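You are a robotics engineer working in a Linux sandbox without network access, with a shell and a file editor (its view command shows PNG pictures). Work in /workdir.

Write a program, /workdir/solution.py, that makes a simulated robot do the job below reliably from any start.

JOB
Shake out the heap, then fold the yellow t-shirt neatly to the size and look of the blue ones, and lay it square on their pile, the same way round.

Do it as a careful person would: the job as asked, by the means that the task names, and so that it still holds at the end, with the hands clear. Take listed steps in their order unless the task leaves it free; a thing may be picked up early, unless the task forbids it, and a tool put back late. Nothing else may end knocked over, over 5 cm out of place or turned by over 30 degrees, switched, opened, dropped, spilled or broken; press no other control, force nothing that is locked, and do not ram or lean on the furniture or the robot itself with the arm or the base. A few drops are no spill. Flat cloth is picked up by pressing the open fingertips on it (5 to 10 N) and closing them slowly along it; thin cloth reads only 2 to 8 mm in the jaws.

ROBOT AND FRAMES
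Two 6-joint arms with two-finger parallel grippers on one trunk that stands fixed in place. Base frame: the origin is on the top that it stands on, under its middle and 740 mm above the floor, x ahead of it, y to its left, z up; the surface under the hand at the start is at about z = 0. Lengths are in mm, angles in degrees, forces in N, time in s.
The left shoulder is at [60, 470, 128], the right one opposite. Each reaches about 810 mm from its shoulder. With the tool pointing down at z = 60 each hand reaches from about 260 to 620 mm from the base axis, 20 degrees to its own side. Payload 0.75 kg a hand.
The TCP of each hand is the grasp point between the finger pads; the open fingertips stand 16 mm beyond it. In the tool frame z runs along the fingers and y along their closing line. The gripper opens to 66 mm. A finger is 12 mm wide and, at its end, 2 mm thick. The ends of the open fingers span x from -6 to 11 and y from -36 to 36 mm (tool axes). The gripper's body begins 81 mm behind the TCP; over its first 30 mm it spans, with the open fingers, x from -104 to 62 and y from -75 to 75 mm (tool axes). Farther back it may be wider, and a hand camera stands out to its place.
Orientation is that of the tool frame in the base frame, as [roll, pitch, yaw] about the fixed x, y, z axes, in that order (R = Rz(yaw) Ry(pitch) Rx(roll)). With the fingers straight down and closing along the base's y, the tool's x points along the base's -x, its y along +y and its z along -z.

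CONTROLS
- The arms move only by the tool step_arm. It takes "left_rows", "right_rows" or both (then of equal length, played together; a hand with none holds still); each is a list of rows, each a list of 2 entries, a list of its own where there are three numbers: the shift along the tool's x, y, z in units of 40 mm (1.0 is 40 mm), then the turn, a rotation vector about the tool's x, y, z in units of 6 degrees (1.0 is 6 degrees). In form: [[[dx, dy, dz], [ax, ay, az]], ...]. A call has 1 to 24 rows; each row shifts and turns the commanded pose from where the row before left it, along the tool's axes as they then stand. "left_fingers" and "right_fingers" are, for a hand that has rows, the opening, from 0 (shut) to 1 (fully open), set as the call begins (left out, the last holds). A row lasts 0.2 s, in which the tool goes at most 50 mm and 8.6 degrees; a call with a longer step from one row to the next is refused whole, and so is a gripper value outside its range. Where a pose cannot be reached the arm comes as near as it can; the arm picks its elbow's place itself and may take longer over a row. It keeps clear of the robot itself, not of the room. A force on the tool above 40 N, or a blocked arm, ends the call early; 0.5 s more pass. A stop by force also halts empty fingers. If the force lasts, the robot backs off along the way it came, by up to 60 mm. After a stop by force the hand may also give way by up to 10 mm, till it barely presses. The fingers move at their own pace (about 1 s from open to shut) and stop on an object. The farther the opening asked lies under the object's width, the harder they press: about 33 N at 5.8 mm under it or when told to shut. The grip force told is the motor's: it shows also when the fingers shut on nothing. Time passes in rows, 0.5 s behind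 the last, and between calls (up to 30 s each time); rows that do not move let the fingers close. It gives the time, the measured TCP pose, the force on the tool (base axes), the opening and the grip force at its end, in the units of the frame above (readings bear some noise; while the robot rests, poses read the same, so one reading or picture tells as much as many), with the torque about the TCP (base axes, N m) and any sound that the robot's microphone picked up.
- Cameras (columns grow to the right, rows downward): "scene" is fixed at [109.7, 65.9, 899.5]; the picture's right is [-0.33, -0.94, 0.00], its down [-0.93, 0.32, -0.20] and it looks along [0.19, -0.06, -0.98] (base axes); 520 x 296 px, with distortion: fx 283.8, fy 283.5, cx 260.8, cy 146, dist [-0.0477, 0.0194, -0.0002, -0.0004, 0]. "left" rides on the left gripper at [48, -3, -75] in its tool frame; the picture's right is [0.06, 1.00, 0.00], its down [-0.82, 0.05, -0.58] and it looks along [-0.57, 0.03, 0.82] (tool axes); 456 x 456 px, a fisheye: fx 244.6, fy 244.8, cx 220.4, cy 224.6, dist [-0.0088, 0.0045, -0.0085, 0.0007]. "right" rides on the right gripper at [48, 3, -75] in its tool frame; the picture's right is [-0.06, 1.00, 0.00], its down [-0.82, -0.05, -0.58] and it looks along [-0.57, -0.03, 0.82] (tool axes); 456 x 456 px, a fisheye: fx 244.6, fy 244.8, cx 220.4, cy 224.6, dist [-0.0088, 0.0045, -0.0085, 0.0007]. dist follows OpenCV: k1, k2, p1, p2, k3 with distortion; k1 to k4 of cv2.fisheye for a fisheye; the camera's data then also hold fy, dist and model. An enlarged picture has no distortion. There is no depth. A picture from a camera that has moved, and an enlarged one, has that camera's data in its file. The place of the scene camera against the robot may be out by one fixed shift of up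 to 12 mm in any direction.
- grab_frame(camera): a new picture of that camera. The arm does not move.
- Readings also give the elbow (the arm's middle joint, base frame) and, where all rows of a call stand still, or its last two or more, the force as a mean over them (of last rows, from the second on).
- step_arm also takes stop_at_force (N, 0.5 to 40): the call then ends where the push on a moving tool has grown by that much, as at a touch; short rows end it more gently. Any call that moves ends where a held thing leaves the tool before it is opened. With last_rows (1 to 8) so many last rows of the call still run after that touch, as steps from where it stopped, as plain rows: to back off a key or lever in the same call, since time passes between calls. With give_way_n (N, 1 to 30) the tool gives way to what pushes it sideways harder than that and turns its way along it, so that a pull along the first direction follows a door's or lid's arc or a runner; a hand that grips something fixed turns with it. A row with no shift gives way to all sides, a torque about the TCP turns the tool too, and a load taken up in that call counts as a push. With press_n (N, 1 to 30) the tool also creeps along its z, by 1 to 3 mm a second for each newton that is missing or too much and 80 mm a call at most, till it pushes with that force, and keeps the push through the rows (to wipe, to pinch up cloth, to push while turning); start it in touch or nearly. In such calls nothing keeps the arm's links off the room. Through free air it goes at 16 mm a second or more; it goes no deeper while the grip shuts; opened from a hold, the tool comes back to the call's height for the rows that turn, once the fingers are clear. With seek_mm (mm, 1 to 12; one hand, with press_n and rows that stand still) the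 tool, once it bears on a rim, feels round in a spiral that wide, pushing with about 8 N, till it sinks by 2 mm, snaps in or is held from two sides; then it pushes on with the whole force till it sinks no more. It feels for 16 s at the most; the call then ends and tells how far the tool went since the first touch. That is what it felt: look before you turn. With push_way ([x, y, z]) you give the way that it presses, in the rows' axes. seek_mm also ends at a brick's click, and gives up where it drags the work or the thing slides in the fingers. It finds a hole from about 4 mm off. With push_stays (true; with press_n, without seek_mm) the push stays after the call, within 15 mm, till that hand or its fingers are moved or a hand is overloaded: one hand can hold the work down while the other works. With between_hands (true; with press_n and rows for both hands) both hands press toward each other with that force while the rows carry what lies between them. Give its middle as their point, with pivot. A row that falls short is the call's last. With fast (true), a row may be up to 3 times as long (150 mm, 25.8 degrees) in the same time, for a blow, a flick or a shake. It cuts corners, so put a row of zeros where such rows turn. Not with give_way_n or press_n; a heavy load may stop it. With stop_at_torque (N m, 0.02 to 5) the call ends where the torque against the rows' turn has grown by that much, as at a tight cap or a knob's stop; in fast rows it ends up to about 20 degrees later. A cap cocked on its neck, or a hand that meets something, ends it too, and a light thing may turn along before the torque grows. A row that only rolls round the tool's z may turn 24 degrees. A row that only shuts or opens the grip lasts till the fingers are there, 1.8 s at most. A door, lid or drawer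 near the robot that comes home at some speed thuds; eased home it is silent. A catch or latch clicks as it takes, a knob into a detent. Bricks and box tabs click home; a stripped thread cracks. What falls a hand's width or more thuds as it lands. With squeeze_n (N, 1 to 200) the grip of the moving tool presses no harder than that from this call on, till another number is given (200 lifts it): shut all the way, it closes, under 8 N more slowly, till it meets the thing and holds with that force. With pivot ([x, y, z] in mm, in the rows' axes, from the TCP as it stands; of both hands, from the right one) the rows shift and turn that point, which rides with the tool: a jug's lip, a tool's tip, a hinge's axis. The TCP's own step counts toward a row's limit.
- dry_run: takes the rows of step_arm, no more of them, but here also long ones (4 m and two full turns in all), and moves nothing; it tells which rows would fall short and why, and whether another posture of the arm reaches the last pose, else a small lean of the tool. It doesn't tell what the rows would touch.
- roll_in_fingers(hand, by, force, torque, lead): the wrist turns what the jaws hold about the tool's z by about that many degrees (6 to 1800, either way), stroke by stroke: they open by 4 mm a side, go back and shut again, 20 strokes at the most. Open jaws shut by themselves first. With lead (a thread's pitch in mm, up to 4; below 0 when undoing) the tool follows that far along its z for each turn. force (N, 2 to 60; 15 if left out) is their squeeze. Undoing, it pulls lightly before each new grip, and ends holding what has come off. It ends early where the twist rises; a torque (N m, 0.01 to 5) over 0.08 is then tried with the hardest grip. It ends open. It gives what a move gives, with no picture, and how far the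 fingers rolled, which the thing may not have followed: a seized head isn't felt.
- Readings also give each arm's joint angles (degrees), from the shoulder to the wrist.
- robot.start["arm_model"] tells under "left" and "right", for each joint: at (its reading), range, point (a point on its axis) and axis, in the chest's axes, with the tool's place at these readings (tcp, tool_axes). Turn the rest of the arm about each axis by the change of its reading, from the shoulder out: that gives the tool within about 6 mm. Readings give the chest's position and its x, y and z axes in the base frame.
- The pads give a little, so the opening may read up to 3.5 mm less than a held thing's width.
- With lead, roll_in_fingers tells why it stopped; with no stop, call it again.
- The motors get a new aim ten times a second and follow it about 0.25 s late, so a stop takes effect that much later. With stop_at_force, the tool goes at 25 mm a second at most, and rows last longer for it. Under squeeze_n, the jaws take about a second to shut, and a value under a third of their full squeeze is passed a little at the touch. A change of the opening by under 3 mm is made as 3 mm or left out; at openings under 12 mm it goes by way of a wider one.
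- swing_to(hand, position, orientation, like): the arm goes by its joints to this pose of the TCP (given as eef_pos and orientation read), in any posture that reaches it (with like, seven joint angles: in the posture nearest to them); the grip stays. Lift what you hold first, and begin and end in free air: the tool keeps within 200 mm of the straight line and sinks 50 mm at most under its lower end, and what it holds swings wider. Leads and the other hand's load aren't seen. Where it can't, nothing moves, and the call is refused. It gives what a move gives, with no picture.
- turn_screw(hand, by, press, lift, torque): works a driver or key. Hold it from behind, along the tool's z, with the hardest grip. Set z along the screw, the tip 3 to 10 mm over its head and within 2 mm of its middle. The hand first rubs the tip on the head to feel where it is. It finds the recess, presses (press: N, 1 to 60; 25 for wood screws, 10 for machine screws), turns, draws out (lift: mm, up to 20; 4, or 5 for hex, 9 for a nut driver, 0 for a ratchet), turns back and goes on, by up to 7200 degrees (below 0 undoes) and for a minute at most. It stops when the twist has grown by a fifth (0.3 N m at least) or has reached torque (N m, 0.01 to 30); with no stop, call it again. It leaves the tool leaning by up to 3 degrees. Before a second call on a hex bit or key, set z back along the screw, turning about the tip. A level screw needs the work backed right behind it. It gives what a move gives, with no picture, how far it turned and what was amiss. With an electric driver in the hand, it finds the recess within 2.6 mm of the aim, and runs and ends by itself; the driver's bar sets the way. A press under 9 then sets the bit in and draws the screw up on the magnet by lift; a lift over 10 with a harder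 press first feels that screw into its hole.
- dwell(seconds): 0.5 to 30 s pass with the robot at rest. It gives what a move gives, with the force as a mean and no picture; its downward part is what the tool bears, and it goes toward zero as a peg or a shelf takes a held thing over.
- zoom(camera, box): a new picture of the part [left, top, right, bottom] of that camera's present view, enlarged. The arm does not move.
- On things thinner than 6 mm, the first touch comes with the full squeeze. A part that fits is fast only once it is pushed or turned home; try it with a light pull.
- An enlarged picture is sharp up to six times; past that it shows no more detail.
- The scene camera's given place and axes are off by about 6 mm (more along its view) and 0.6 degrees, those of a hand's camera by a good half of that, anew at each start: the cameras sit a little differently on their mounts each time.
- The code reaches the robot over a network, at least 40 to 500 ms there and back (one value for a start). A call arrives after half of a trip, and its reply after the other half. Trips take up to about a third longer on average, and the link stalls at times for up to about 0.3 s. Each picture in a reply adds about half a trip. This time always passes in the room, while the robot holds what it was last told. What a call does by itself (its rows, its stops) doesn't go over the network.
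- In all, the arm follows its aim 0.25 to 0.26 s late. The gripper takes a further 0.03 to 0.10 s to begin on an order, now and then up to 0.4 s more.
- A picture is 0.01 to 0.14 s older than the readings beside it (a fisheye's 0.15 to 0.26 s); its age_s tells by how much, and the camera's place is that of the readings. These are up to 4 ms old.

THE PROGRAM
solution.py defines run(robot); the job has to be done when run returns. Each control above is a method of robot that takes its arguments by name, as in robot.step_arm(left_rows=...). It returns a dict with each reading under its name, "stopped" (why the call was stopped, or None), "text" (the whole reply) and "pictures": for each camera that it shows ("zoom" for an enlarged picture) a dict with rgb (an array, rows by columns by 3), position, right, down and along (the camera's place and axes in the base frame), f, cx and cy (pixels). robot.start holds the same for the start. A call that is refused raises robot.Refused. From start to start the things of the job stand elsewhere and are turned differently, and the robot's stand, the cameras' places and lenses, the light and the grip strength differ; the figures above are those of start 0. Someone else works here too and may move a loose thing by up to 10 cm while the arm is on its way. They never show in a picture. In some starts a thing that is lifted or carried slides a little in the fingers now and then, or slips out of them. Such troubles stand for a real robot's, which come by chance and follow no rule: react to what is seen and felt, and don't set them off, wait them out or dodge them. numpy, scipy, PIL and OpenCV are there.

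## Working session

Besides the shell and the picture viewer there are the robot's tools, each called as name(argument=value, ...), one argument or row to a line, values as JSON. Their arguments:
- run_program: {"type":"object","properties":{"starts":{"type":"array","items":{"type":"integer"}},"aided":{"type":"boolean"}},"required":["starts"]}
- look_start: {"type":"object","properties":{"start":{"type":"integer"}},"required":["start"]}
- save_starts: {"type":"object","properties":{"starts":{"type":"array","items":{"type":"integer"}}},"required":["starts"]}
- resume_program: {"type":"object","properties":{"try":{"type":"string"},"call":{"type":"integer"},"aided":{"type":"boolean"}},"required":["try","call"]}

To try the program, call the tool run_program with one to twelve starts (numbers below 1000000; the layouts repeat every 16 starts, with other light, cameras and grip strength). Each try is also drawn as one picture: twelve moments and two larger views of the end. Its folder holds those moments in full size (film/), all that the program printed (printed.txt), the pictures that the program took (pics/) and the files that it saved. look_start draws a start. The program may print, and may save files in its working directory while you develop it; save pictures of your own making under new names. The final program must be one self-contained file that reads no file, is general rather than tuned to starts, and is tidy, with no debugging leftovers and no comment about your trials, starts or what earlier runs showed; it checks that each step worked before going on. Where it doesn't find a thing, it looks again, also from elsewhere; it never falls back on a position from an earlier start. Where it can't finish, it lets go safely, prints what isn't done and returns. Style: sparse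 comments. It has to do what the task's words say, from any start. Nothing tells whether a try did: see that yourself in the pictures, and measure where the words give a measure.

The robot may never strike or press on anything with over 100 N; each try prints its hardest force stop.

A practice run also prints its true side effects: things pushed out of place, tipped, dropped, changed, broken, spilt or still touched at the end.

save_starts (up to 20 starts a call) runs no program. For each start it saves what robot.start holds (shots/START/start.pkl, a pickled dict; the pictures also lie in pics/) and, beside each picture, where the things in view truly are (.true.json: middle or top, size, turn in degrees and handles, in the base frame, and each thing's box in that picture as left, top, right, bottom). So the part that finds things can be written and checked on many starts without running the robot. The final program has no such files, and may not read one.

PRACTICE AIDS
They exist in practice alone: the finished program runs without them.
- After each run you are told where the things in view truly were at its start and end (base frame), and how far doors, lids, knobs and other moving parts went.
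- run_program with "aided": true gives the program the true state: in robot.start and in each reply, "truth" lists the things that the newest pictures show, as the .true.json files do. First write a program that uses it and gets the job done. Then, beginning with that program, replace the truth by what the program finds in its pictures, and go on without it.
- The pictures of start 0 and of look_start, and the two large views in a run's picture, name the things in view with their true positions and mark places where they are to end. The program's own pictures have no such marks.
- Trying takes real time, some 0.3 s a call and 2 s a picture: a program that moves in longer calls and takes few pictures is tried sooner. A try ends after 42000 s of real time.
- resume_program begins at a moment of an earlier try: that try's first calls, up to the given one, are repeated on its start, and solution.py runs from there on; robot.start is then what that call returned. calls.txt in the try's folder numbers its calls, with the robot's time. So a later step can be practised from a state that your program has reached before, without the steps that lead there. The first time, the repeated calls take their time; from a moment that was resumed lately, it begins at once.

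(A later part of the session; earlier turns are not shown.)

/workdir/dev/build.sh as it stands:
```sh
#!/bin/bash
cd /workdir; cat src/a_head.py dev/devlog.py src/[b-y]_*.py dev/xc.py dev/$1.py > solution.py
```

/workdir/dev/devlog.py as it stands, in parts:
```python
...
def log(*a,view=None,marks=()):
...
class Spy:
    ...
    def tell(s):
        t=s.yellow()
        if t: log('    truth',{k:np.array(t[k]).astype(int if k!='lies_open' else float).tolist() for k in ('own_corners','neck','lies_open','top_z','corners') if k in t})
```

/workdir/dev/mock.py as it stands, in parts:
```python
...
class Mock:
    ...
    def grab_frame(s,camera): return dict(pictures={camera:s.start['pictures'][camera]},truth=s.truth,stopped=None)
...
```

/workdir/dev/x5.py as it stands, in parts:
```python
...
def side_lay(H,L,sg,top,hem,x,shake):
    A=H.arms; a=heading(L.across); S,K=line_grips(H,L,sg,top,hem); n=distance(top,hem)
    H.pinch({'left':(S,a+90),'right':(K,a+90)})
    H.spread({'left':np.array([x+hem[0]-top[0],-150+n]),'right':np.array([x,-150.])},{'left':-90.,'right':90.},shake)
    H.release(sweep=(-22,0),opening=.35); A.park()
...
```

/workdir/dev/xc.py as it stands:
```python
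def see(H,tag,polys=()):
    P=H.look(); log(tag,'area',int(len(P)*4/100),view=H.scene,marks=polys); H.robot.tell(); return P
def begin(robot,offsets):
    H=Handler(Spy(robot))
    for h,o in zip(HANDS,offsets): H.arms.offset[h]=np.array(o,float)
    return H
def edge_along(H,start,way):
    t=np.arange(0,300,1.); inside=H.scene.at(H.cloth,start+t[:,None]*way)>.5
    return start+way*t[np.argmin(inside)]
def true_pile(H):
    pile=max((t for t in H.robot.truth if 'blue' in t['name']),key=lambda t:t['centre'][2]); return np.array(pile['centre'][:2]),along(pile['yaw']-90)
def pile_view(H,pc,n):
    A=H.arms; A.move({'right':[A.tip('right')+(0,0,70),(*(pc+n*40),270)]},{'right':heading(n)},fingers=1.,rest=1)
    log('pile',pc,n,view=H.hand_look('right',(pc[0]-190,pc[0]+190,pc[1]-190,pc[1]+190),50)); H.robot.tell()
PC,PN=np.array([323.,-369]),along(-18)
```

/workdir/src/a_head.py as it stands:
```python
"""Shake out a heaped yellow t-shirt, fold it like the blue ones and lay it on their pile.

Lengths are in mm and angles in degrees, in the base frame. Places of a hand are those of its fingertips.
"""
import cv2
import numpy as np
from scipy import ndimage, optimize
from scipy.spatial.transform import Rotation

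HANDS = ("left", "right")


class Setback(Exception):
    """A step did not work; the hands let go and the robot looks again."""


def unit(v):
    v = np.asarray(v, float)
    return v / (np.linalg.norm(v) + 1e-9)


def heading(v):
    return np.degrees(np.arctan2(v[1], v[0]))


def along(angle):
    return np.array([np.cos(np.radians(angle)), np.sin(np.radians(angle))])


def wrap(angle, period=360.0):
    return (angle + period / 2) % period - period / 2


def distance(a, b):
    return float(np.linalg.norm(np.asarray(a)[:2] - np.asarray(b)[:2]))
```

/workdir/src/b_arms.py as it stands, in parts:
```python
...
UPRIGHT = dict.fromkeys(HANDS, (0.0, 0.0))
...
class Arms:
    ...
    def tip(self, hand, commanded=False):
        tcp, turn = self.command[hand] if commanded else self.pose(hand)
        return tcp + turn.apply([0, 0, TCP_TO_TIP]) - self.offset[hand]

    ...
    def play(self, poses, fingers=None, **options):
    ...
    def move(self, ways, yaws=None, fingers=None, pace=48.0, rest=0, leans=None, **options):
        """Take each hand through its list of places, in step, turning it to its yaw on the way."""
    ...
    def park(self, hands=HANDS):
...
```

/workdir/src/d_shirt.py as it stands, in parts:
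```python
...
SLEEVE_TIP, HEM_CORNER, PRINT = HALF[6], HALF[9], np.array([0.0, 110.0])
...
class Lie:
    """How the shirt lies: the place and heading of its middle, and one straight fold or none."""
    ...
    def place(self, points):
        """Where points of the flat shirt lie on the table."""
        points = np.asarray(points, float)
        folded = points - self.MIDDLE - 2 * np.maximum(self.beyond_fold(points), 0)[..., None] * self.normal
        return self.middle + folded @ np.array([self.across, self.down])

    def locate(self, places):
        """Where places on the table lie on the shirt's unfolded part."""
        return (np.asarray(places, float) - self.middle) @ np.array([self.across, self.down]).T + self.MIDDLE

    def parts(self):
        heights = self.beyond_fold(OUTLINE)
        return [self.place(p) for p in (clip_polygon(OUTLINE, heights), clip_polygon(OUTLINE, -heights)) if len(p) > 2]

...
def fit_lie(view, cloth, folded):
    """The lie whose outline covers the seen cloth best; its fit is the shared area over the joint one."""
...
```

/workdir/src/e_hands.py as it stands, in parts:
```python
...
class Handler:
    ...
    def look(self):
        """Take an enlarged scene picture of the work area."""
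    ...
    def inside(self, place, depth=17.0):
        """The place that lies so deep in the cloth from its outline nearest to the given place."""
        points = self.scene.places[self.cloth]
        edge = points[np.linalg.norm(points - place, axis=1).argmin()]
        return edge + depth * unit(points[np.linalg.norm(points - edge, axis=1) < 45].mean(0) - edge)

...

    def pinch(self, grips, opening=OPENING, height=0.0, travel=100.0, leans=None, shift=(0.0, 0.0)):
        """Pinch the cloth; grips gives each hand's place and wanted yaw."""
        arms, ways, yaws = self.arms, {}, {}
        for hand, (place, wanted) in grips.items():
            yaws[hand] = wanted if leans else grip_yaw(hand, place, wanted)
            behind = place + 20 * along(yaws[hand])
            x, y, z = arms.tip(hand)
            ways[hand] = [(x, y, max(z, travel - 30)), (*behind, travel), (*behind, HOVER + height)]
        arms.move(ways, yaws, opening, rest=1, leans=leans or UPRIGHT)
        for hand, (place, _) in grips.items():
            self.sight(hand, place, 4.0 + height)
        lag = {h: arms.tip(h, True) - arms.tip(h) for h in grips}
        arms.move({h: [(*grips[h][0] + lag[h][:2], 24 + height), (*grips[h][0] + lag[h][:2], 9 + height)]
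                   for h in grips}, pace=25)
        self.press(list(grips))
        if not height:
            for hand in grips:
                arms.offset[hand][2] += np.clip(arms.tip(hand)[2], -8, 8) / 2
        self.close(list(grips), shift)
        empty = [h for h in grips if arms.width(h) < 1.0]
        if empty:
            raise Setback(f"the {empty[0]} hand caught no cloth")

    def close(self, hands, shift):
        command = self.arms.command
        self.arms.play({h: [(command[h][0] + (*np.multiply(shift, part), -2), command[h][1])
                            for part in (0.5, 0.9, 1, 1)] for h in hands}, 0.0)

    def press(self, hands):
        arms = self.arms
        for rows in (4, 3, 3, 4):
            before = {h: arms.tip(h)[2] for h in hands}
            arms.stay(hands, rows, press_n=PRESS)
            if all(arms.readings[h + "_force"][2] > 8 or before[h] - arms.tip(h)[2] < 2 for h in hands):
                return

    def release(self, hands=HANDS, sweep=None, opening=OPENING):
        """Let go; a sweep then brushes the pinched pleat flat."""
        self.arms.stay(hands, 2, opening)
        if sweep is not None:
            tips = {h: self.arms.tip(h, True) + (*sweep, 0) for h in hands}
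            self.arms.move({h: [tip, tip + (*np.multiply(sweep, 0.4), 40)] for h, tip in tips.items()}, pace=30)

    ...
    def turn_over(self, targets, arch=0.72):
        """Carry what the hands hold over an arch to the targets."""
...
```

```bash
cd /workdir && sed -i 's/n=distance(top,hem)$/n=np.clip(distance(S,K),distance(top,hem),distance(top,hem)+12)-4/' dev/x5.py && grep -c "np.clip(distance(S,K)" dev/x5.py && dev/build.sh x5
```

```text
1
```

resume_program(
  try="runs/014_start12",
  call=43,
  aided=true,
)

```text
start 12: the program ran to its end; ended at 235 s after 68 calls; force stops 0; side effects: none; picture: runs/019_start12/film.png
truly, at the start (base frame, mm): yellow t-shirt middle [224.0, 17.0, 32.0], its own corners (two of the hem, then the upper outer ends) [[220.0, 96.0, 1.0], [228.0, 24.0, 1.0], [126.0, -32.0, 1.0], [301.0, 72.0, 1.0]], the middle of its top edge [202.0, -67.0, 5.0], 21% lying open; folded blue t-shirt middle [323.0, -369.0, 31.0], turned 72.0 degrees; folded blue t-shirt middle [313.0, -370.0, 10.0], turned 69.0 degrees
truly, at the end (base frame, mm): yellow t-shirt middle [274.0, -362.0, 57.0], its own corners (two of the hem, then the upper outer ends) [[269.0, -341.0, 51.0], [282.0, -325.0, 52.0], [248.0, -279.0, 49.0], [193.0, -412.0, 17.0]], the middle of its top edge [170.0, -286.0, 43.0], 30% lying open; folded blue t-shirt middle [323.0, -369.0, 31.0], turned 72.0 degrees; folded blue t-shirt middle [313.0, -370.0, 10.0], turned 69.0 degrees
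```

```bash
cd /workdir && cat runs/019_start12/log.txt | sed "s/, 'corners.*//" | cut -c1-170 | grep -v "r P\|sight" ; python3 dev/vs.py 19 all 'front|one|strip|half|pile' 390
```

```text
<v01> flat area 1343
    truth {'own_corners': [[325, -154, 7], [104, -104, 16], [41, 222, 18], [447, 161, 1]], 'neck': [223, 279, 2], 'lies_open': 0.89, 'top_z': 28
[ 199.2   77.   263.1    0.  1000. ] 0.918
grips [349. 217.] [ 315. -146.] 364.1373367288776 361.1384775955063
  [4 t=115.2 +2] 11r  L[358 202  61] F[0 0 2] w39.8 g0.1 R[ 332 -134   56] F[1 0 3] w39.2 g0.0 
  [7 t=117.8 +2] 2r  L[346 217  33] F[ 2 -3  0] w39.8 g0.1 R[ 319 -151   28] F[ 3  4 -1] w39.2 g0.2 
  [10 t=122.9 +11] 4r  L[348 215  19] F[-3  1 13] w3.4 g33.0 R[ 322 -145   18] F[ 0  1 11] w2.4 g33.5 
  [11 t=126.5 +20] 13r  L[490 209 416] F[ 0 -1 -2] w3.3 g32.5 R[ 490 -157  426] F[4 4 2] w2.3 g32.3 
  [12 t=131.1 +26] 19r  L[136 214  26] F[ 1 -5  0] w3.2 g33.4 R[ 137 -162   22] F[ 1  5 -1] w2.3 g33.4 
  [13 t=132.8 +8] 2r  L[136 214  26] F[ 2 -3  0] w23.2 g0.1 R[ 136 -163   22] F[ 2  4 -1] w23.3 g0.0 
  [14 t=134.3 +7] 3r  L[106 218  61] F[ 1  0 -2] w23.2 g0.0 R[ 104 -166   57] F[ 1  0 -4] w23.3 g0.0 
  [15 t=137.3 +3] 10r  L[265 502 184] F[-3  0 -2] w23.2 g0.1 R[ 273 -509  217] F[-2  1 -3] w23.3 g0.0 
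<v04> front area 1304
    truth {'own_corners': [[117, -164, 12], [425, -151, 8], [493, 181, 8], [237, 179, 8]], 'neck': [244, 265, 2], 'lies_open': 0.87, 'top_z': 23
[ 263.1   57.3  272.4    0.  1000. ] 0.874
grips [162. 238.] [ 177. -149.] 388.0 378.0
  [18 t=141.8 +2] 11r  L[164 218  52] F[ 0 -1  2] w39.2 g0.0 R[ 187 -140   46] F[0 0 3] w39.3 g0.0 
  [21 t=144.4 +2] 2r  L[161 242  27] F[-1 -1  2] w39.2 g0.0 R[ 182 -155   22] F[0 1 3] w39.3 g0.1 
  [23 t=147.8 +12] 4r  L[163 239  19] F[-2  1 16] w3.7 g12.3 R[ 184 -150   19] F[ 0  2 15] w4.6 g8.8 
  [24 t=151.8 +30] 15r  L[488 237 429] F[ 7 -4  6] w3.5 g12.0 R[ 491 -157  418] F[ 1  1 -3] w3.9 g6.2 
  [25 t=156.5 +34] 19r  L[163 236  26] F[ 3 -5 -1] w3.4 g11.6 R[ 170 -156   23] F[2 6 1] w3.7 g6.5 
  [26 t=158.2 +12] 2r  L[162 236  26] F[ 1 -1 -2] w23.4 g0.0 R[ 170 -157   23] F[ 2  4 -2] w22.7 g0.1 
  [27 t=159.6 +9] 3r  L[129 242  61] F[ 1  1 -2] w23.4 g0.0 R[ 140 -163   59] F[ 1 -1 -4] w22.7 g0.0 
  [28 t=162.6 +2] 10r  L[267 501 184] F[-3 -1 -3] w23.4 g0.1 R[ 276 -507  220] F[-4  1 -3] w22.7 g0.1 
<v07> one area 1100
    truth {'own_corners': [[193, -168, 2], [393, -163, 9], [477, 174, 8], [216, 168, 22]], 'neck': [230, 259, 2], 'lies_open': 0.74, 'top_z': 37
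[ 260.9   49.5  271.1    0.  1000. ] 0.742
grips [337. 228.] [ 337. -155.] 383.0 378.0
widths {'left': 190.0, 'right': 196.0}
  [31 t=167.0 +2] 11r  L[337 211  54] F[ 0 -2  2] w39.4 g0.1 R[ 346 -143   48] F[0 0 4] w39.7 g0.0 
  [34 t=169.4 +2] 2r  L[340 229  27] F[-1 -1  3] w39.4 g0.0 R[ 342 -160   23] F[0 0 2] w39.7 g0.0 
  [36 t=172.9 +17] 4r  L[329 228  19] F[ 5 -2 10] w3.0 g32.5 R[ 333 -158   18] F[ 3  3 13] w4.1 g11.0 
  [37 t=176.2 +30] 12r  L[318 233  27] F[-4  2  1] w3.0 g32.9 R[ 318 -166   23] F[-4 -3  1] w4.0 g11.1 
  [38 t=177.7 +11] 2r  L[319 232  27] F[-4  3  0] w23.0 g0.1 R[ 318 -166   23] F[-4 -3  1] w23.0 g0.2 
  [39 t=179.2 +9] 3r  L[349 235  60] F[ 0 -1 -3] w23.0 g0.1 R[ 348 -167   54] F[ 0  2 -4] w23.0 g0.1 
  [40 t=182.1 +2] 9r  L[275 505 182] F[4 0 2] w23.0 g0.1 R[ 278 -507  216] F[ 0  0 -2] w23.0 g0.1 
<v10> strip area 771
    truth {'own_corners': [[198, -164, 2], [284, -159, 2], [234, 172, 6], [207, 171, 22]], 'neck': [232, 259, 2], 'lies_open': 0.52, 'top_z': 32
strip [-85.  95.] 0.0 442.0 -87.0 85.0
  [42 t=186.4 +2] 14r  L[342  28  45] F[0 0 2] w40.0 g0.0 R[202  12  46] F[0 1 1] w40.0 g0.1 
  [45 t=188.9 +5] 2r  L[325  30  23] F[ 6 -6  7] w39.8 g0.1 R[178  10  26] F[ 1 -1  2] w40.0 g0.1 
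  [48 t=194.1 +15] 4r  L[321  28  22] F[ 2 -1  8] w3.6 g5.9 R[180  12  21] F[ 0 -1  8] w2.9 g4.8 
  [49 t=198.8 +40] 19r  L[310 -88  33] F[-6 10  1] w1.8 g33.0 R[ 175 -111   29] F[ 0  6 -1] w2.8 g4.4 
  [50 t=200.7 +22] 2r  L[311 -92  33] F[-1  2  2] w22.8 g0.0 R[ 174 -112   28] F[ 0 -1  0] w22.6 g0.0 
  [51 t=202.2 +18] 3r  L[ 311 -117   55] F[  7 -13   0] w22.8 g0.1 R[ 176 -143   64] F[ 0  4 -2] w22.7 g0.1 
  [52 t=204.9 +6] 9r  L[381 198 160] F[ 7 -4  1] w22.8 g0.1 R[ 191 -233  160] F[1 5 1] w22.7 g0.0 
  [53 t=207.3 +3] 7r  L[273 500 187] F[ 4 -1  1] w22.8 g0.0 R[ 272 -511  218] F[-4  2 -3] w22.7 g0.1 
<v13> half area 538
    truth {'own_corners': [[134, 30, 2], [316, -1, 1], [287, 46, 6], [121, 70, 6]], 'neck': [244, 135, 2], 'lies_open': 0.36, 'top_z': 50
pack [-117.  129.] 134.0 394.0
  [55 t=211.2 +6] 12r  R[ 263 -106   56] F[ 0 -2  1] w46.8 g0.0 
  [57 t=213.2 +11] 2r  R[246 -96  33] F[1 1 3] w46.8 g0.1 
  [60 t=218.5 +24] 4r  R[248 -93  18] F[ 1 -4 12] w7.0 g4.4 
  [61 t=221.1 +30] 8r  R[243  32 270] F[ 0  0 -3] w3.0 g32.9 
  [62 t=224.0 +30] 10r  R[ 210 -331  300] F[2 3 2] w3.0 g33.0 
  [64 t=227.2 +23] 9r  R[ 408 -402   68] F[-5 -1  1] w3.0 g32.7 
  [65 t=229.0 +15] 2r  R[ 410 -403   68] F[-6 -1  0] w26.0 g0.0 
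  [66 t=230.5 +10] 3r  R[ 436 -413  100] F[ 0  1 -4] w26.0 g0.1 
  [67 t=234.0 +16] 12r  R[ 366 -388  277] F[ 0 -1 -3] w66.0 g0.1 
<v15> pile [ 323. -369.] [ 0.95105652 -0.30901699]
    truth {'own_corners': [[269, -341, 51], [282, -325, 52], [248, -279, 49], [193, -412, 17]], 'neck': [170, -286, 43], 'lies_open': 0.3, 'top_z': 97
(784, 1924, 3)
```

View /workdir/tmp/m.png

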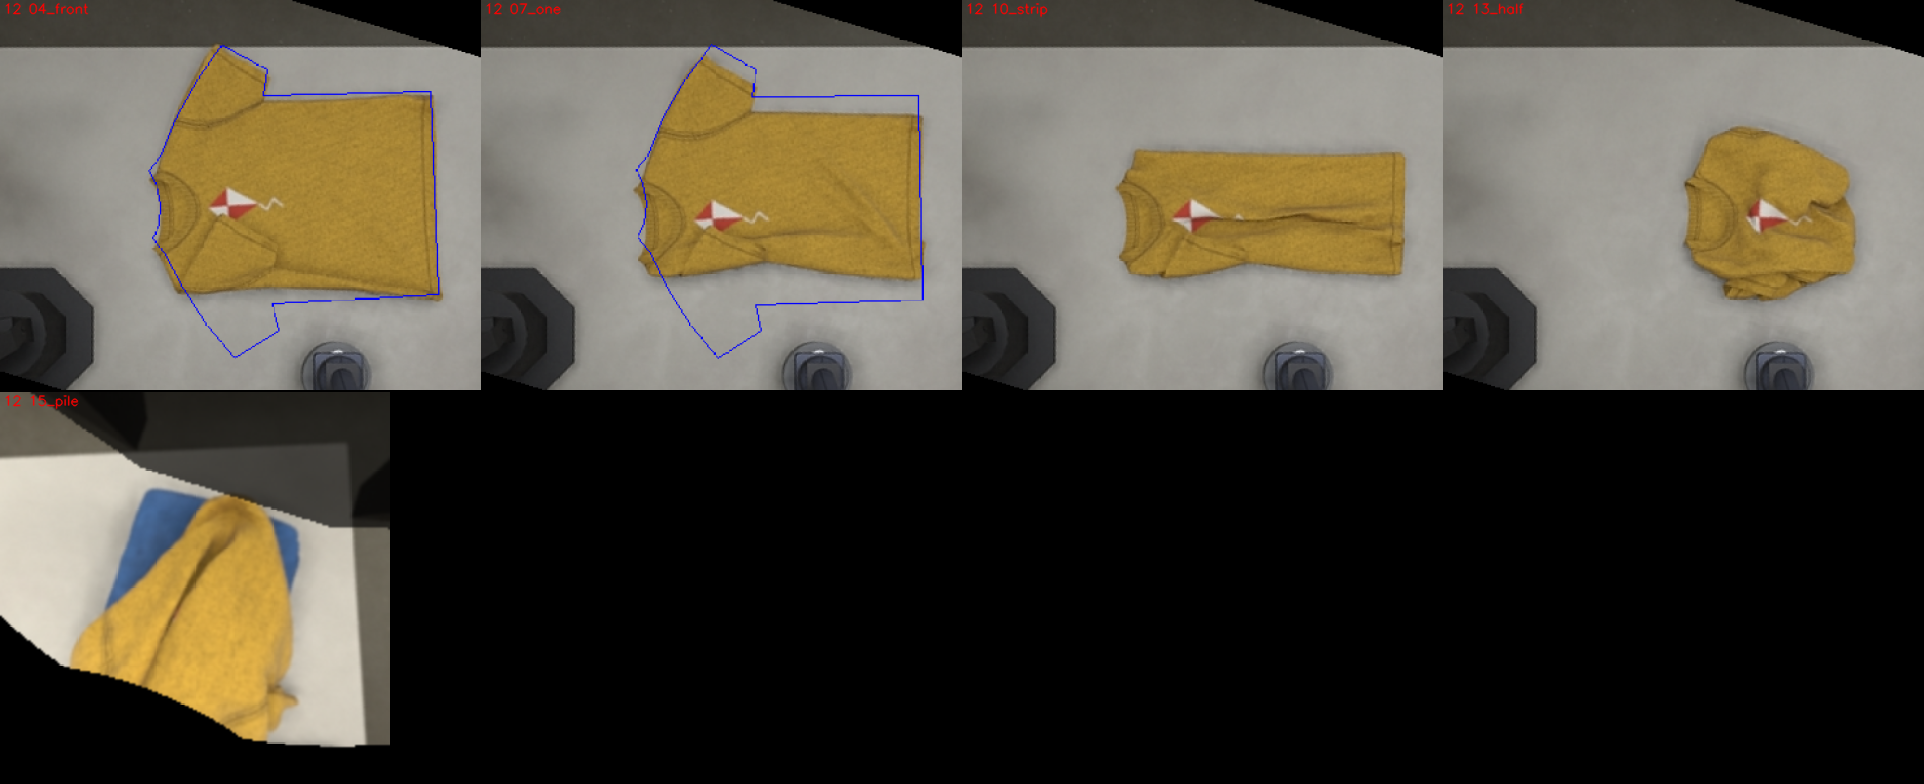

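```bash
cd /workdir && python3 - <<'E'
s=open('src/e_hands.py').read()
s=s.replace("leans=None, shift=(0.0, 0.0)):","leans=None, shifts=None):")
s=s.replace("self.close(list(grips), shift)","self.close(shifts or {h: (0.0, 0.0) for h in grips})")
old=s[s.index("    def close"):s.index("    def press")]
new='''    def close(self, shifts):
        command = self.arms.command
        self.arms.play({h: [(command[h][0] + (*np.multiply(shift, part), -2), command[h][1])
                            for part in (0.6, 1, 1, 1)] for h, shift in shifts.items()}, 0.0)

'''
s=s.replace(old,new)
open('src/e_hands.py','w').write(s)
E
cat >> dev/xc.py <<'E'
def snap(H,hands,tag):
    for h in hands:
        p=H.robot.grab_frame(camera=h)['pictures'][h]; _N[0]+=1; cv2.imwrite(f'v{_N[0]:02d}_grip_{tag}.png',p['rgb'][100:400,70:370,::-1])
def lie_now(H,tag):
    H.look(); L=fit_lie(H.scene,H.cloth,False); log(tag,L.values.round(1),round(L.fit,3),view=H.scene,marks=L.parts()); H.robot.tell(); return L
def far_of(L): return 1 if L.across[0]>0 else -1
E
cat > dev/x6.py <<'E'
def side_fold(H,L,E=92):
    A=H.arms; sg=far_of(L); u=L.across*sg; v=L.down; a=heading(u); m=-.61*u+.79*v
    t=H.inside(L.place(SLEEVE_TIP*(sg,1)),0); S=edge_along(H,t-24*(.79*u+.61*v)+m*20,-m)+m*2; K=edge_along(H,L.place([sg*100,420]),u)-u*2
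    sh={'left':m*14,'right':-u*14}
    H.pinch({'left':(S,heading(m)+90),'right':(K,a+90)},opening=.45,shifts=sh); snap(H,HANDS,'side')
    def to(p):
        d=sg*L.locate(p)[0]; return p-u*(d-(2*E-d+4))
    H.turn_over({'left':to(S+sh['left']),'right':to(K+sh['right'])}); H.release(sweep=-u*25,opening=.35); A.park(); see(H,'side')
def hem_fold(H,L,F=224):
    A=H.arms; v=L.down; sg=far_of(L); u=L.across*sg; q=L.locate(H.scene.places[H.cloth]); top=q[:,1].min()
    lo,hi=np.percentile(sg*q[q[:,1]>370,0],[1,99]); log('strip',np.percentile(q[:,0],[1,99]),top,q[:,1].max(),lo,hi)
    mid=np.median(sg*q[q[:,1]<200,0]); G={}; sh={}
    for h,w,k in (('left',hi,1),('right',lo,-1)):
        p=edge_along(H,L.place([sg*(w-k*25),350]),v)-v*20; G[h]=edge_along(H,p,u*k)-u*k*10; sh[h]=-u*k*18
    a=heading(v); H.pinch({'left':(G['left'],a+8),'right':(G['right'],a+180-4)},opening=.58,leans={'left':v*24-u*8,'right':-v*20+u*8},shifts=sh,height=3); snap(H,HANDS,'hem')
    half=distance(G['left'],G['right'])/2-18
    H.turn_over({h:L.place([sg*(mid+k*half),2*(top+F)-L.locate(G[h])[1]+14]) for h,k in zip(HANDS,(1,-1))},arch=.8)
    H.release(opening=.4,sweep=-v*20); A.move({h:[A.tip(h)+(0,0,40)] for h in HANDS}); A.move({'left':[(330,380,150)],'right':[(190,20,150)]}); A.park(); see(H,'half')
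def carry(H,L,pc,n):
    A=H.arms; v=L.down; q=L.locate(H.scene.places[H.cloth]); log('pack',np.percentile(q[:,0],[1,99]),q[:,1].min(),q[:,1].max())
    G=edge_along(H,L.place([np.median(q[:,0]),150]),v)-v*18
    H.pinch({'right':(G,heading(v)+90)},opening=.85,height=6,leans={'right':-v*8},shifts={'right':-v*28}); snap(H,['right'],'fold')
    turn=wrap(heading(n)-heading(-v)); y=A.yaw['right']+turn
    A.move({'right':[(*(G-v*50),100),(*(G-v*90),190),(*(G-v*110),260)]},leans=UPRIGHT)
    A.move({'right':[(*(pc-n*125),275)]},{'right':y}); H.robot.grab_frame(camera='scene'); snap(H,['right'],'hang')
    A.move({'right':[(*(pc-n*110),232),(*(pc-n*50),205),(*(pc+n*10),150),(*(pc+n*50),95),(*(pc+n*74),58)]},pace=36); H.release(['right'],sweep=n*25,opening=.45)
    pile_view(H,pc,n)
def run(robot):
    H=begin(robot,[(0,3,3.9),(9,-5,2.6)]); A=H.arms
    P=see(H,'one'); L=Lie(np.percentile(P[:,0],2)+91,P[:,1].max()-220,-90)
    side_fold(H,L); hem_fold(H,L); carry(H,L,PC,PN)
E
dev/build.sh x6; python3 dev/mock.py 12 18:12:11 18:12:15 18:12:18 2>&1 | tail -8; grep -v '^    ' tmp/mock_start12/log.txt | cut -c1-150 | grep -v sight; sed -n 66,69p runs/018_start12/calls.txt | cut -c1-150; grep -n "t=225.9" runs/018_start12/log.txt | cut -c1-60; grep -n "225.9\|226\." runs/018_start12/calls.txt | cut -c1-120
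```

```text
MOCK unreachable 22 right 1 [257. 139.  14.] {'D': 609, 'az': 71, 'q2': 71, 'q4': 11, 'q5': 3, 'q6': 87, 'q7': 71}
MOCK unreachable 22 right 2 [257. 139.  14.] {'D': 609, 'az': 71, 'q2': 71, 'q4': 11, 'q5': 3, 'q6': 87, 'q7': 71}
MOCK unreachable 22 right 3 [257. 139.  14.] {'D': 609, 'az': 71, 'q2': 71, 'q4': 11, 'q5': 3, 'q6': 87, 'q7': 71}
MOCK unreachable 23 right 0 [256. 146.  50.] {'D': 605, 'az': 72, 'q2': 65, 'q4': 17, 'q5': 2, 'q6': 83, 'q7': 72}
MOCK unreachable 23 right 1 [256. 152.  86.] {'D': 603, 'az': 72, 'q2': 59, 'q4': 22, 'q5': 2, 'q6': 79, 'q7': 72}
MOCK unreachable 23 right 2 [255. 159. 120.] {'D': 601, 'az': 72, 'q2': 54, 'q4': 26, 'q5': 2, 'q6': 74, 'q7': 72}
mock done 28 calls 58 s; cpu 0.3
<v01> one area 1159
  [3 t=3.1 +0] 12r  L[476 163  54] F[0 0 0] w29.7 g0.1 R[ 390 -137   53] F[0 0 0] w29.7 g0.0 
  [6 t=4.2 +0] 2r  L[460 175  29] F[0 0 0] w29.7 g0.1 R[ 396 -135   28] F[0 0 0] w29.7 g0.0 
  [7 t=5.7 +0] 4r P L[460 175  16] F[ 0  0 11] w29.7 g0.1 R[ 396 -135   16] F[ 0  0 11] w29.7 g0.0 
  [8 t=7.2 +0] 4r  L[452 164  14] F[0 0 0] w3.5 g0.1 R[ 382 -135   14] F[0 0 0] w3.5 g0.0 
  [11 t=9.9 +0] 10r  L[198 164  34] F[0 0 0] w3.5 g0.1 R[ 298 -135   33] F[0 0 0] w3.5 g0.0 
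  [12 t=11.0 +0] 2r  L[198 164  34] F[0 0 0] w23.099999999999998 g0.1 R[ 298 -135   33] F[0 0 0] w23.099999999999998 g0.0 
  [13 t=12.3 +0] 3r  L[163 164  74] F[0 0 0] w23.099999999999998 g0.1 R[ 263 -135   73] F[0 0 0] w23.099999999999998 g0.0 
  [14 t=14.8 +0] 9r  L[270 503 188] F[0 0 0] w23.099999999999998 g0.1 R[ 285 -483  227] F[0 0 0] w23.099999999999998 g0.0 
<v06> side area 754
strip [-95.  79.] 6.0 448.0 -83.00000000000003 94.99999999999999
  [16 t=19.1 +0] 18r  L[ 321 -164   52] F[0 0 0] w38.279999999999994 g0.1 R[ 171 -122   53] F[0 0 0] w38.279999999999994 g0.0 
  [19 t=20.2 +0] 2r  L[ 319 -146   28] F[0 0 0] w38.279999999999994 g0.1 R[ 172 -121   28] F[0 0 0] w38.279999999999994 g0.0 
  [20 t=21.7 +0] 4r P L[ 319 -146   16] F[ 0  0 11] w38.279999999999994 g0.1 R[ 172 -121   16] F[ 0  0 11] w38.279999999999994 g0.0 
  [21 t=23.2 +0] 4r  L[ 301 -146   14] F[0 0 0] w3.5 g0.1 R[ 190 -121   14] F[0 0 0] w3.5 g0.0 
  [24 t=26.9 +0] 15r  L[303 228  32] F[0 0 0] w3.5 g0.1 R[189 241  29] F[0 0 0] w3.5 g0.0 
  [25 t=28.0 +0] 2r  L[303 228  32] F[0 0 0] w26.400000000000002 g0.1 R[189 241  29] F[0 0 0] w26.400000000000002 g0.0 
  [26 t=29.3 +0] 3r  L[303 256  72] F[0 0 0] w26.400000000000002 g0.1 R[189 267  66] F[0 0 0] w26.400000000000002 g0.0 
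  [27 t=30.4 +0] 2r  L[303 256 112] F[0 0 0] w26.400000000000002 g0.1 R[189 267 106] F[0 0 0] w26.400000000000002 g0.0 
  [28 t=32.5 +0] 7r  L[332 389 166] F[0 0 0] w26.400000000000002 g0.1 R[205  52 166] F[0 0 0] w26.400000000000002 g0.0 
  [29 t=35.4 +0] 11r  L[270 503 188] F[0 0 0] w26.400000000000002 g0.1 R[ 287 -463  227] F[0 0 0] w26.400000000000002 g0.0 
<v11> half area 350
pack [-99.  75.] 0.0 218.0
  [31 t=39.1 +0] 15r  R[276 110  57] F[0 0 0] w56.1 g0.0 
  [33 t=40.2 +0] 2r  R[257 111  32] F[0 0 0] w56.1 g0.0 
  [34 t=41.7 +0] 4r P R[257 111  16] F[ 0  0 11] w56.1 g0.0 
  [35 t=43.2 +0] 4r  R[257 139  14] F[0 0 0] w3.5 g0.0 
  [37 t=45.5 +0] 8r  R[253 211 269] F[0 0 0] w3.5 g0.0 
  [38 t=49.6 +0] 17r  R[ 221 -293  292] F[0 0 0] w3.5 g0.0 
  [41 t=52.1 +0] 9r  R[ 410 -355   75] F[0 0 0] w3.5 g0.0 
  [42 t=53.2 +0] 2r  R[ 410 -355   75] F[0 0 0] w29.7 g0.0 
  [43 t=54.5 +0] 3r  R[ 444 -366  115] F[0 0 0] w29.7 g0.0 
  [44 t=57.6 +0] 12r  R[ 378 -344  287] F[0 0 0] w66.0 g0.0 
<v15> pile [ 323. -369.] [ 0.95105652 -0.30901699]
66 146.7 s step_arm
67 148.0 s step_arm
68 149.9 s step_arm
69 150.4 s grab_frame
71:  [67 t=225.9 +2] 10r  L[274 503 182] F[-4  0 -3] w22.6 g
110:110 225.9 s step_arm
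111:111 226.3 s zoom
112:112 226.9 s zoom
```

```bash
cd /workdir; ls; ls runs | tail -30; wc -l src/* dev/*
```

```text
dev
pics
runs
shots
solution.py
src
start0
tmp
006_start8
006_start9
007_start0
007_start1
007_start14
007_start2
007_start3
007_start6
008_start7
009_start7
011_start7
012_start0
013_start12
014_start0
014_start10
014_start12
014_start13
014_start15
014_start2
014_start3
014_start4
014_start5
014_start7
014_start8
014_start9
015_start12
016_start12
017_start0
018_start12
019_start12
   36 src/a_head.py
  145 src/b_arms.py
   77 src/c_view.py
   90 src/d_shirt.py
  159 src/e_hands.py
    2 dev/build.sh
   23 dev/cam.py
   36 dev/devlog.py
   26 dev/e1.py
   24 dev/e2.py
   34 dev/e3.py
   25 dev/e4.py
   24 dev/e5.py
   18 dev/e6.py
   50 dev/e7.py
  185 dev/lib0.py
   39 dev/mock.py
   27 dev/off.py
   17 dev/rv.py
   20 dev/sheet.py
   18 dev/show.py
   41 dev/t1.py
   22 dev/vs.py
   73 dev/x1.py
   25 dev/x2.py
   10 dev/x3.py
   56 dev/x4.py
   42 dev/x5.py
   31 dev/x6.py
   21 dev/xc.py
 1396 total
```

```bash
cd /workdir; cat src/a_head.py src/b_arms.py
```

```text
"""Shake out a heaped yellow t-shirt, fold it like the blue ones and lay it on their pile.

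Lengths are in mm and angles in degrees, in the base frame. Places of a hand are those of its fingertips.
"""
import cv2
import numpy as np
from scipy import ndimage, optimize
from scipy.spatial.transform import Rotation

HANDS = ("left", "right")


class Setback(Exception):
    """A step did not work; the hands let go and the robot looks again."""


def unit(v):
    v = np.asarray(v, float)
    return v / (np.linalg.norm(v) + 1e-9)


def heading(v):
    return np.degrees(np.arctan2(v[1], v[0]))


def along(angle):
    return np.array([np.cos(np.radians(angle)), np.sin(np.radians(angle))])


def wrap(angle, period=360.0):
    return (angle + period / 2) % period - period / 2


def distance(a, b):
    return float(np.linalg.norm(np.asarray(a)[:2] - np.asarray(b)[:2]))


# ---------------------------------------------------------------- arms

SHOULDER = {"left": np.array([60.0, 470.0, 128.0]), "right": np.array([60.0, -470.0, 128.0])}
UPPER_ARM, FOREARM, WRIST_TO_TIP, TCP_TO_TIP = 306.0, 300.0, 216.0, 16.0
LONGEST_SPAN = 588.0
ROW_TURN = 8.2
UPRIGHT = dict.fromkeys(HANDS, (0.0, 0.0))
PARK = {"left": (270.0, 500.0, 170.0), "right": (270.0, -500.0, 210.0)}


def bearing(hand, tips):
    d = np.asarray(tips, float)[..., :2] - SHOULDER[hand][:2]
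    return np.degrees(np.arctan2(d[..., 1], d[..., 0]))


def tool_axis(leans):
    """The fingers' direction for a lean: a level vector that points where the tips point, its length in degrees."""
    angle = np.linalg.norm(leans, axis=-1, keepdims=True) + 1e-9
    return np.concatenate([leans / angle * np.sin(np.radians(angle)), -np.cos(np.radians(angle))], axis=-1)


def reaching_leans(hand, tips, wanted=(0.0, 0.0)):
    """The wanted leans, with as much outward lean added as each place needs; NaN where none reaches it."""
    d = np.atleast_2d(tips) - SHOULDER[hand]
    outward = d[:, None, :2] / np.linalg.norm(d[:, None, :2], axis=-1, keepdims=True)
    leans = np.reshape(wanted, (-1, 1, 2)) + np.arange(131.0)[:, None] * outward
    axis = tool_axis(leans)
    wrist = d[:, None] - WRIST_TO_TIP * axis
    out, span = np.linalg.norm(wrist[..., :2], axis=-1), np.linalg.norm(wrist, axis=-1)
    cosine = (UPPER_ARM ** 2 + span ** 2 - FOREARM ** 2) / (2 * UPPER_ARM * span)
    upper = np.arctan2(wrist[..., 2], out) + np.arccos(np.clip(cosine, -1, 1))
    elbow = UPPER_ARM * np.dstack([wrist[..., :2] * (np.cos(upper) / out)[..., None], np.sin(upper)])
    bend = np.sum((wrist - elbow) * axis, axis=-1) / FOREARM
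    ok = (span < LONGEST_SPAN) & (upper > np.radians(13)) & (bend > -0.45)
    return np.where(ok.any(1)[:, None], leans[np.arange(len(d)), ok.argmax(1)], np.nan)


def tool_poses(hand, tips, leans, yaws, twists):
    """TCP places and tool rotations for rows of fingertip places, leans, yaws and small extra turns."""
    out, toward = bearing(hand, tips), np.degrees(np.arctan2(leans[:, 1], leans[:, 0]))
    angles = np.c_[toward, 180 - np.linalg.norm(leans, axis=1), toward - np.clip(yaws, out - 162, out + 162)]
    turns = Rotation.from_rotvec(twists) * Rotation.from_euler("ZYZ", angles, degrees=True)
    return tips - turns.apply([0, 0, TCP_TO_TIP]), turns


class Arms:
    """Moves the fingertips along ways given in the scene camera's frame."""

    def __init__(self, robot):
        self.robot = robot
        self.readings = dict(robot.start)
        self.offset = {h: np.zeros(3) for h in HANDS}
        self.command = {h: self.pose(h) for h in HANDS}
        self.yaw = {h: heading(-self.pose(h)[1].apply([1, 0, 0])) for h in HANDS}
        self.lean = {h: np.zeros(2) for h in HANDS}

    def pose(self, hand):
        return (np.array(self.readings[hand + "_eef_pos"], float),
                Rotation.from_euler("xyz", self.readings[hand + "_orientation"], degrees=True))

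    def tip(self, hand, commanded=False):
        tcp, turn = self.command[hand] if commanded else self.pose(hand)
        return tcp + turn.apply([0, 0, TCP_TO_TIP]) - self.offset[hand]

    def width(self, hand):
        return self.readings[hand + "_grip_width"]

    def play(self, poses, fingers=None, **options):
        count = len(next(iter(poses.values())))
        for first in range(0, count, 24):
            call = dict(options)
            for hand, path in poses.items():
                call[hand + "_rows"] = [self._row(hand, *pose) for pose in path[first:first + 24]]
                if fingers is not None:
                    call[hand + "_fingers"] = fingers
            reply = self.robot.step_arm(**call)
            self.readings.update(reply)
            trouble = reply["stopped"] or next((k for k in reply if "out of reach" in k), None)
            for hand in poses:
                if trouble or "press_n" in options or np.linalg.norm(self.tip(hand) - self.tip(hand, True)) > 40:
                    self.command[hand] = self.pose(hand)
            if trouble:
                raise Setback(trouble)

    def _row(self, hand, tcp, turn):
        last_tcp, last_turn = self.command[hand]
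        self.command[hand] = (tcp, turn)
        return [(last_turn.inv().apply(tcp - last_tcp) / 40).tolist(),
                ((last_turn.inv() * turn).as_rotvec(degrees=True) / 6).tolist()]

    def stay(self, hands, rows=1, fingers=None, **options):
        self.play({h: [self.command[h]] * rows for h in hands}, fingers, **options)

    def move(self, ways, yaws=None, fingers=None, pace=48.0, rest=0, leans=None, **options):
        """Take each hand through its list of places, in step, turning it to its yaw on the way."""
        ways = {h: np.vstack([self.tip(h, True), way]) + self.offset[h] for h, way in ways.items()}
        legs = np.max([np.linalg.norm(np.diff(way, axis=0), axis=1) for way in ways.values()], axis=0)
        knots = np.r_[0, np.cumsum(legs + 0.01)]
        share = np.linspace(0, 1, int(knots[-1] / 6) + 20)
        tracks, effort = {}, 1e-6
        for hand, way in ways.items():
            tips = np.stack([np.interp(share * knots[-1], knots, column) for column in way.T], axis=1)
            out = tips[:, :2] - SHOULDER[hand][:2]
            nearest = np.interp(tips[:, 2:], (0, 120, 260), (202, 175, 130))
            tips[:, :2] += out * np.maximum(nearest / np.linalg.norm(out, axis=1, keepdims=True) - 1, 0)
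            tips[0] = way[0]
            wanted = np.asarray((leans or self.lean)[hand], float)
            lean = reaching_leans(hand, tips, self.lean[hand] + np.outer(share, wanted - self.lean[hand]))
            beyond = np.isnan(lean[:, 0])
            if beyond[len(beyond) // 4:].any():
                raise Setback(f"the {hand} hand cannot reach {way[-1].round()}")
            lean[beyond] = lean[~beyond][0]
            yaw = self.yaw[hand] + share * ((yaws or self.yaw)[hand] - self.yaw[hand])
            first = tool_poses(hand, tips[:1], lean[:1], yaw[:1], np.zeros((1, 3)))[1][0]
            twists = np.outer(1 - share, (self.command[hand][1] * first.inv()).as_rotvec())
            tracks[hand] = np.c_[tips, lean, yaw, twists]
            tcps, turns = tool_poses(hand, tips, lean, yaw, twists)
            effort = np.maximum(effort, np.linalg.norm(np.diff(tcps, axis=0), axis=1) / pace)
            effort = np.maximum(effort, np.degrees((turns[:-1].inv() * turns[1:]).magnitude()) / ROW_TURN)
        effort = np.r_[0, np.cumsum(effort)]
        marks = np.r_[np.linspace(0, effort[-1], int(effort[-1]) + 2)[1:], [effort[-1]] * rest]
        poses = {}
        for hand, track in tracks.items():
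            rows = np.stack([np.interp(marks, effort, column) for column in track.T], axis=1)
            tcps, turns = tool_poses(hand, rows[:, :3], rows[:, 3:5], rows[:, 5], rows[:, 6:])
            poses[hand] = [(tcps[i], turns[i]) for i in range(len(marks))]
            self.yaw[hand] = rows[-1, 5]
            self.lean[hand] = np.asarray((leans or self.lean)[hand], float)
        self.play(poses, fingers, **options)

    def shake(self, hands, stroke):
        swings = (0.8, 1.0, 0.2, 0.0, 0.8, 1.0, 0.2, 0.0, 0.0)
        self.play({h: [(self.command[h][0] + k * np.asarray(stroke), self.command[h][1]) for k in swings]
                   for h in hands}, fast=True)

    def park(self, hands=HANDS):
        ways = {}
        for hand in hands:
            x, y, z = self.tip(hand)
            if distance((x, y), PARK[hand]) > 30:
                ways[hand] = [(x, y, max(z, 110)), PARK[hand]]
        if ways:
            self.move(ways, {"left": -30.0, "right": 30.0}, leans=UPRIGHT)
```

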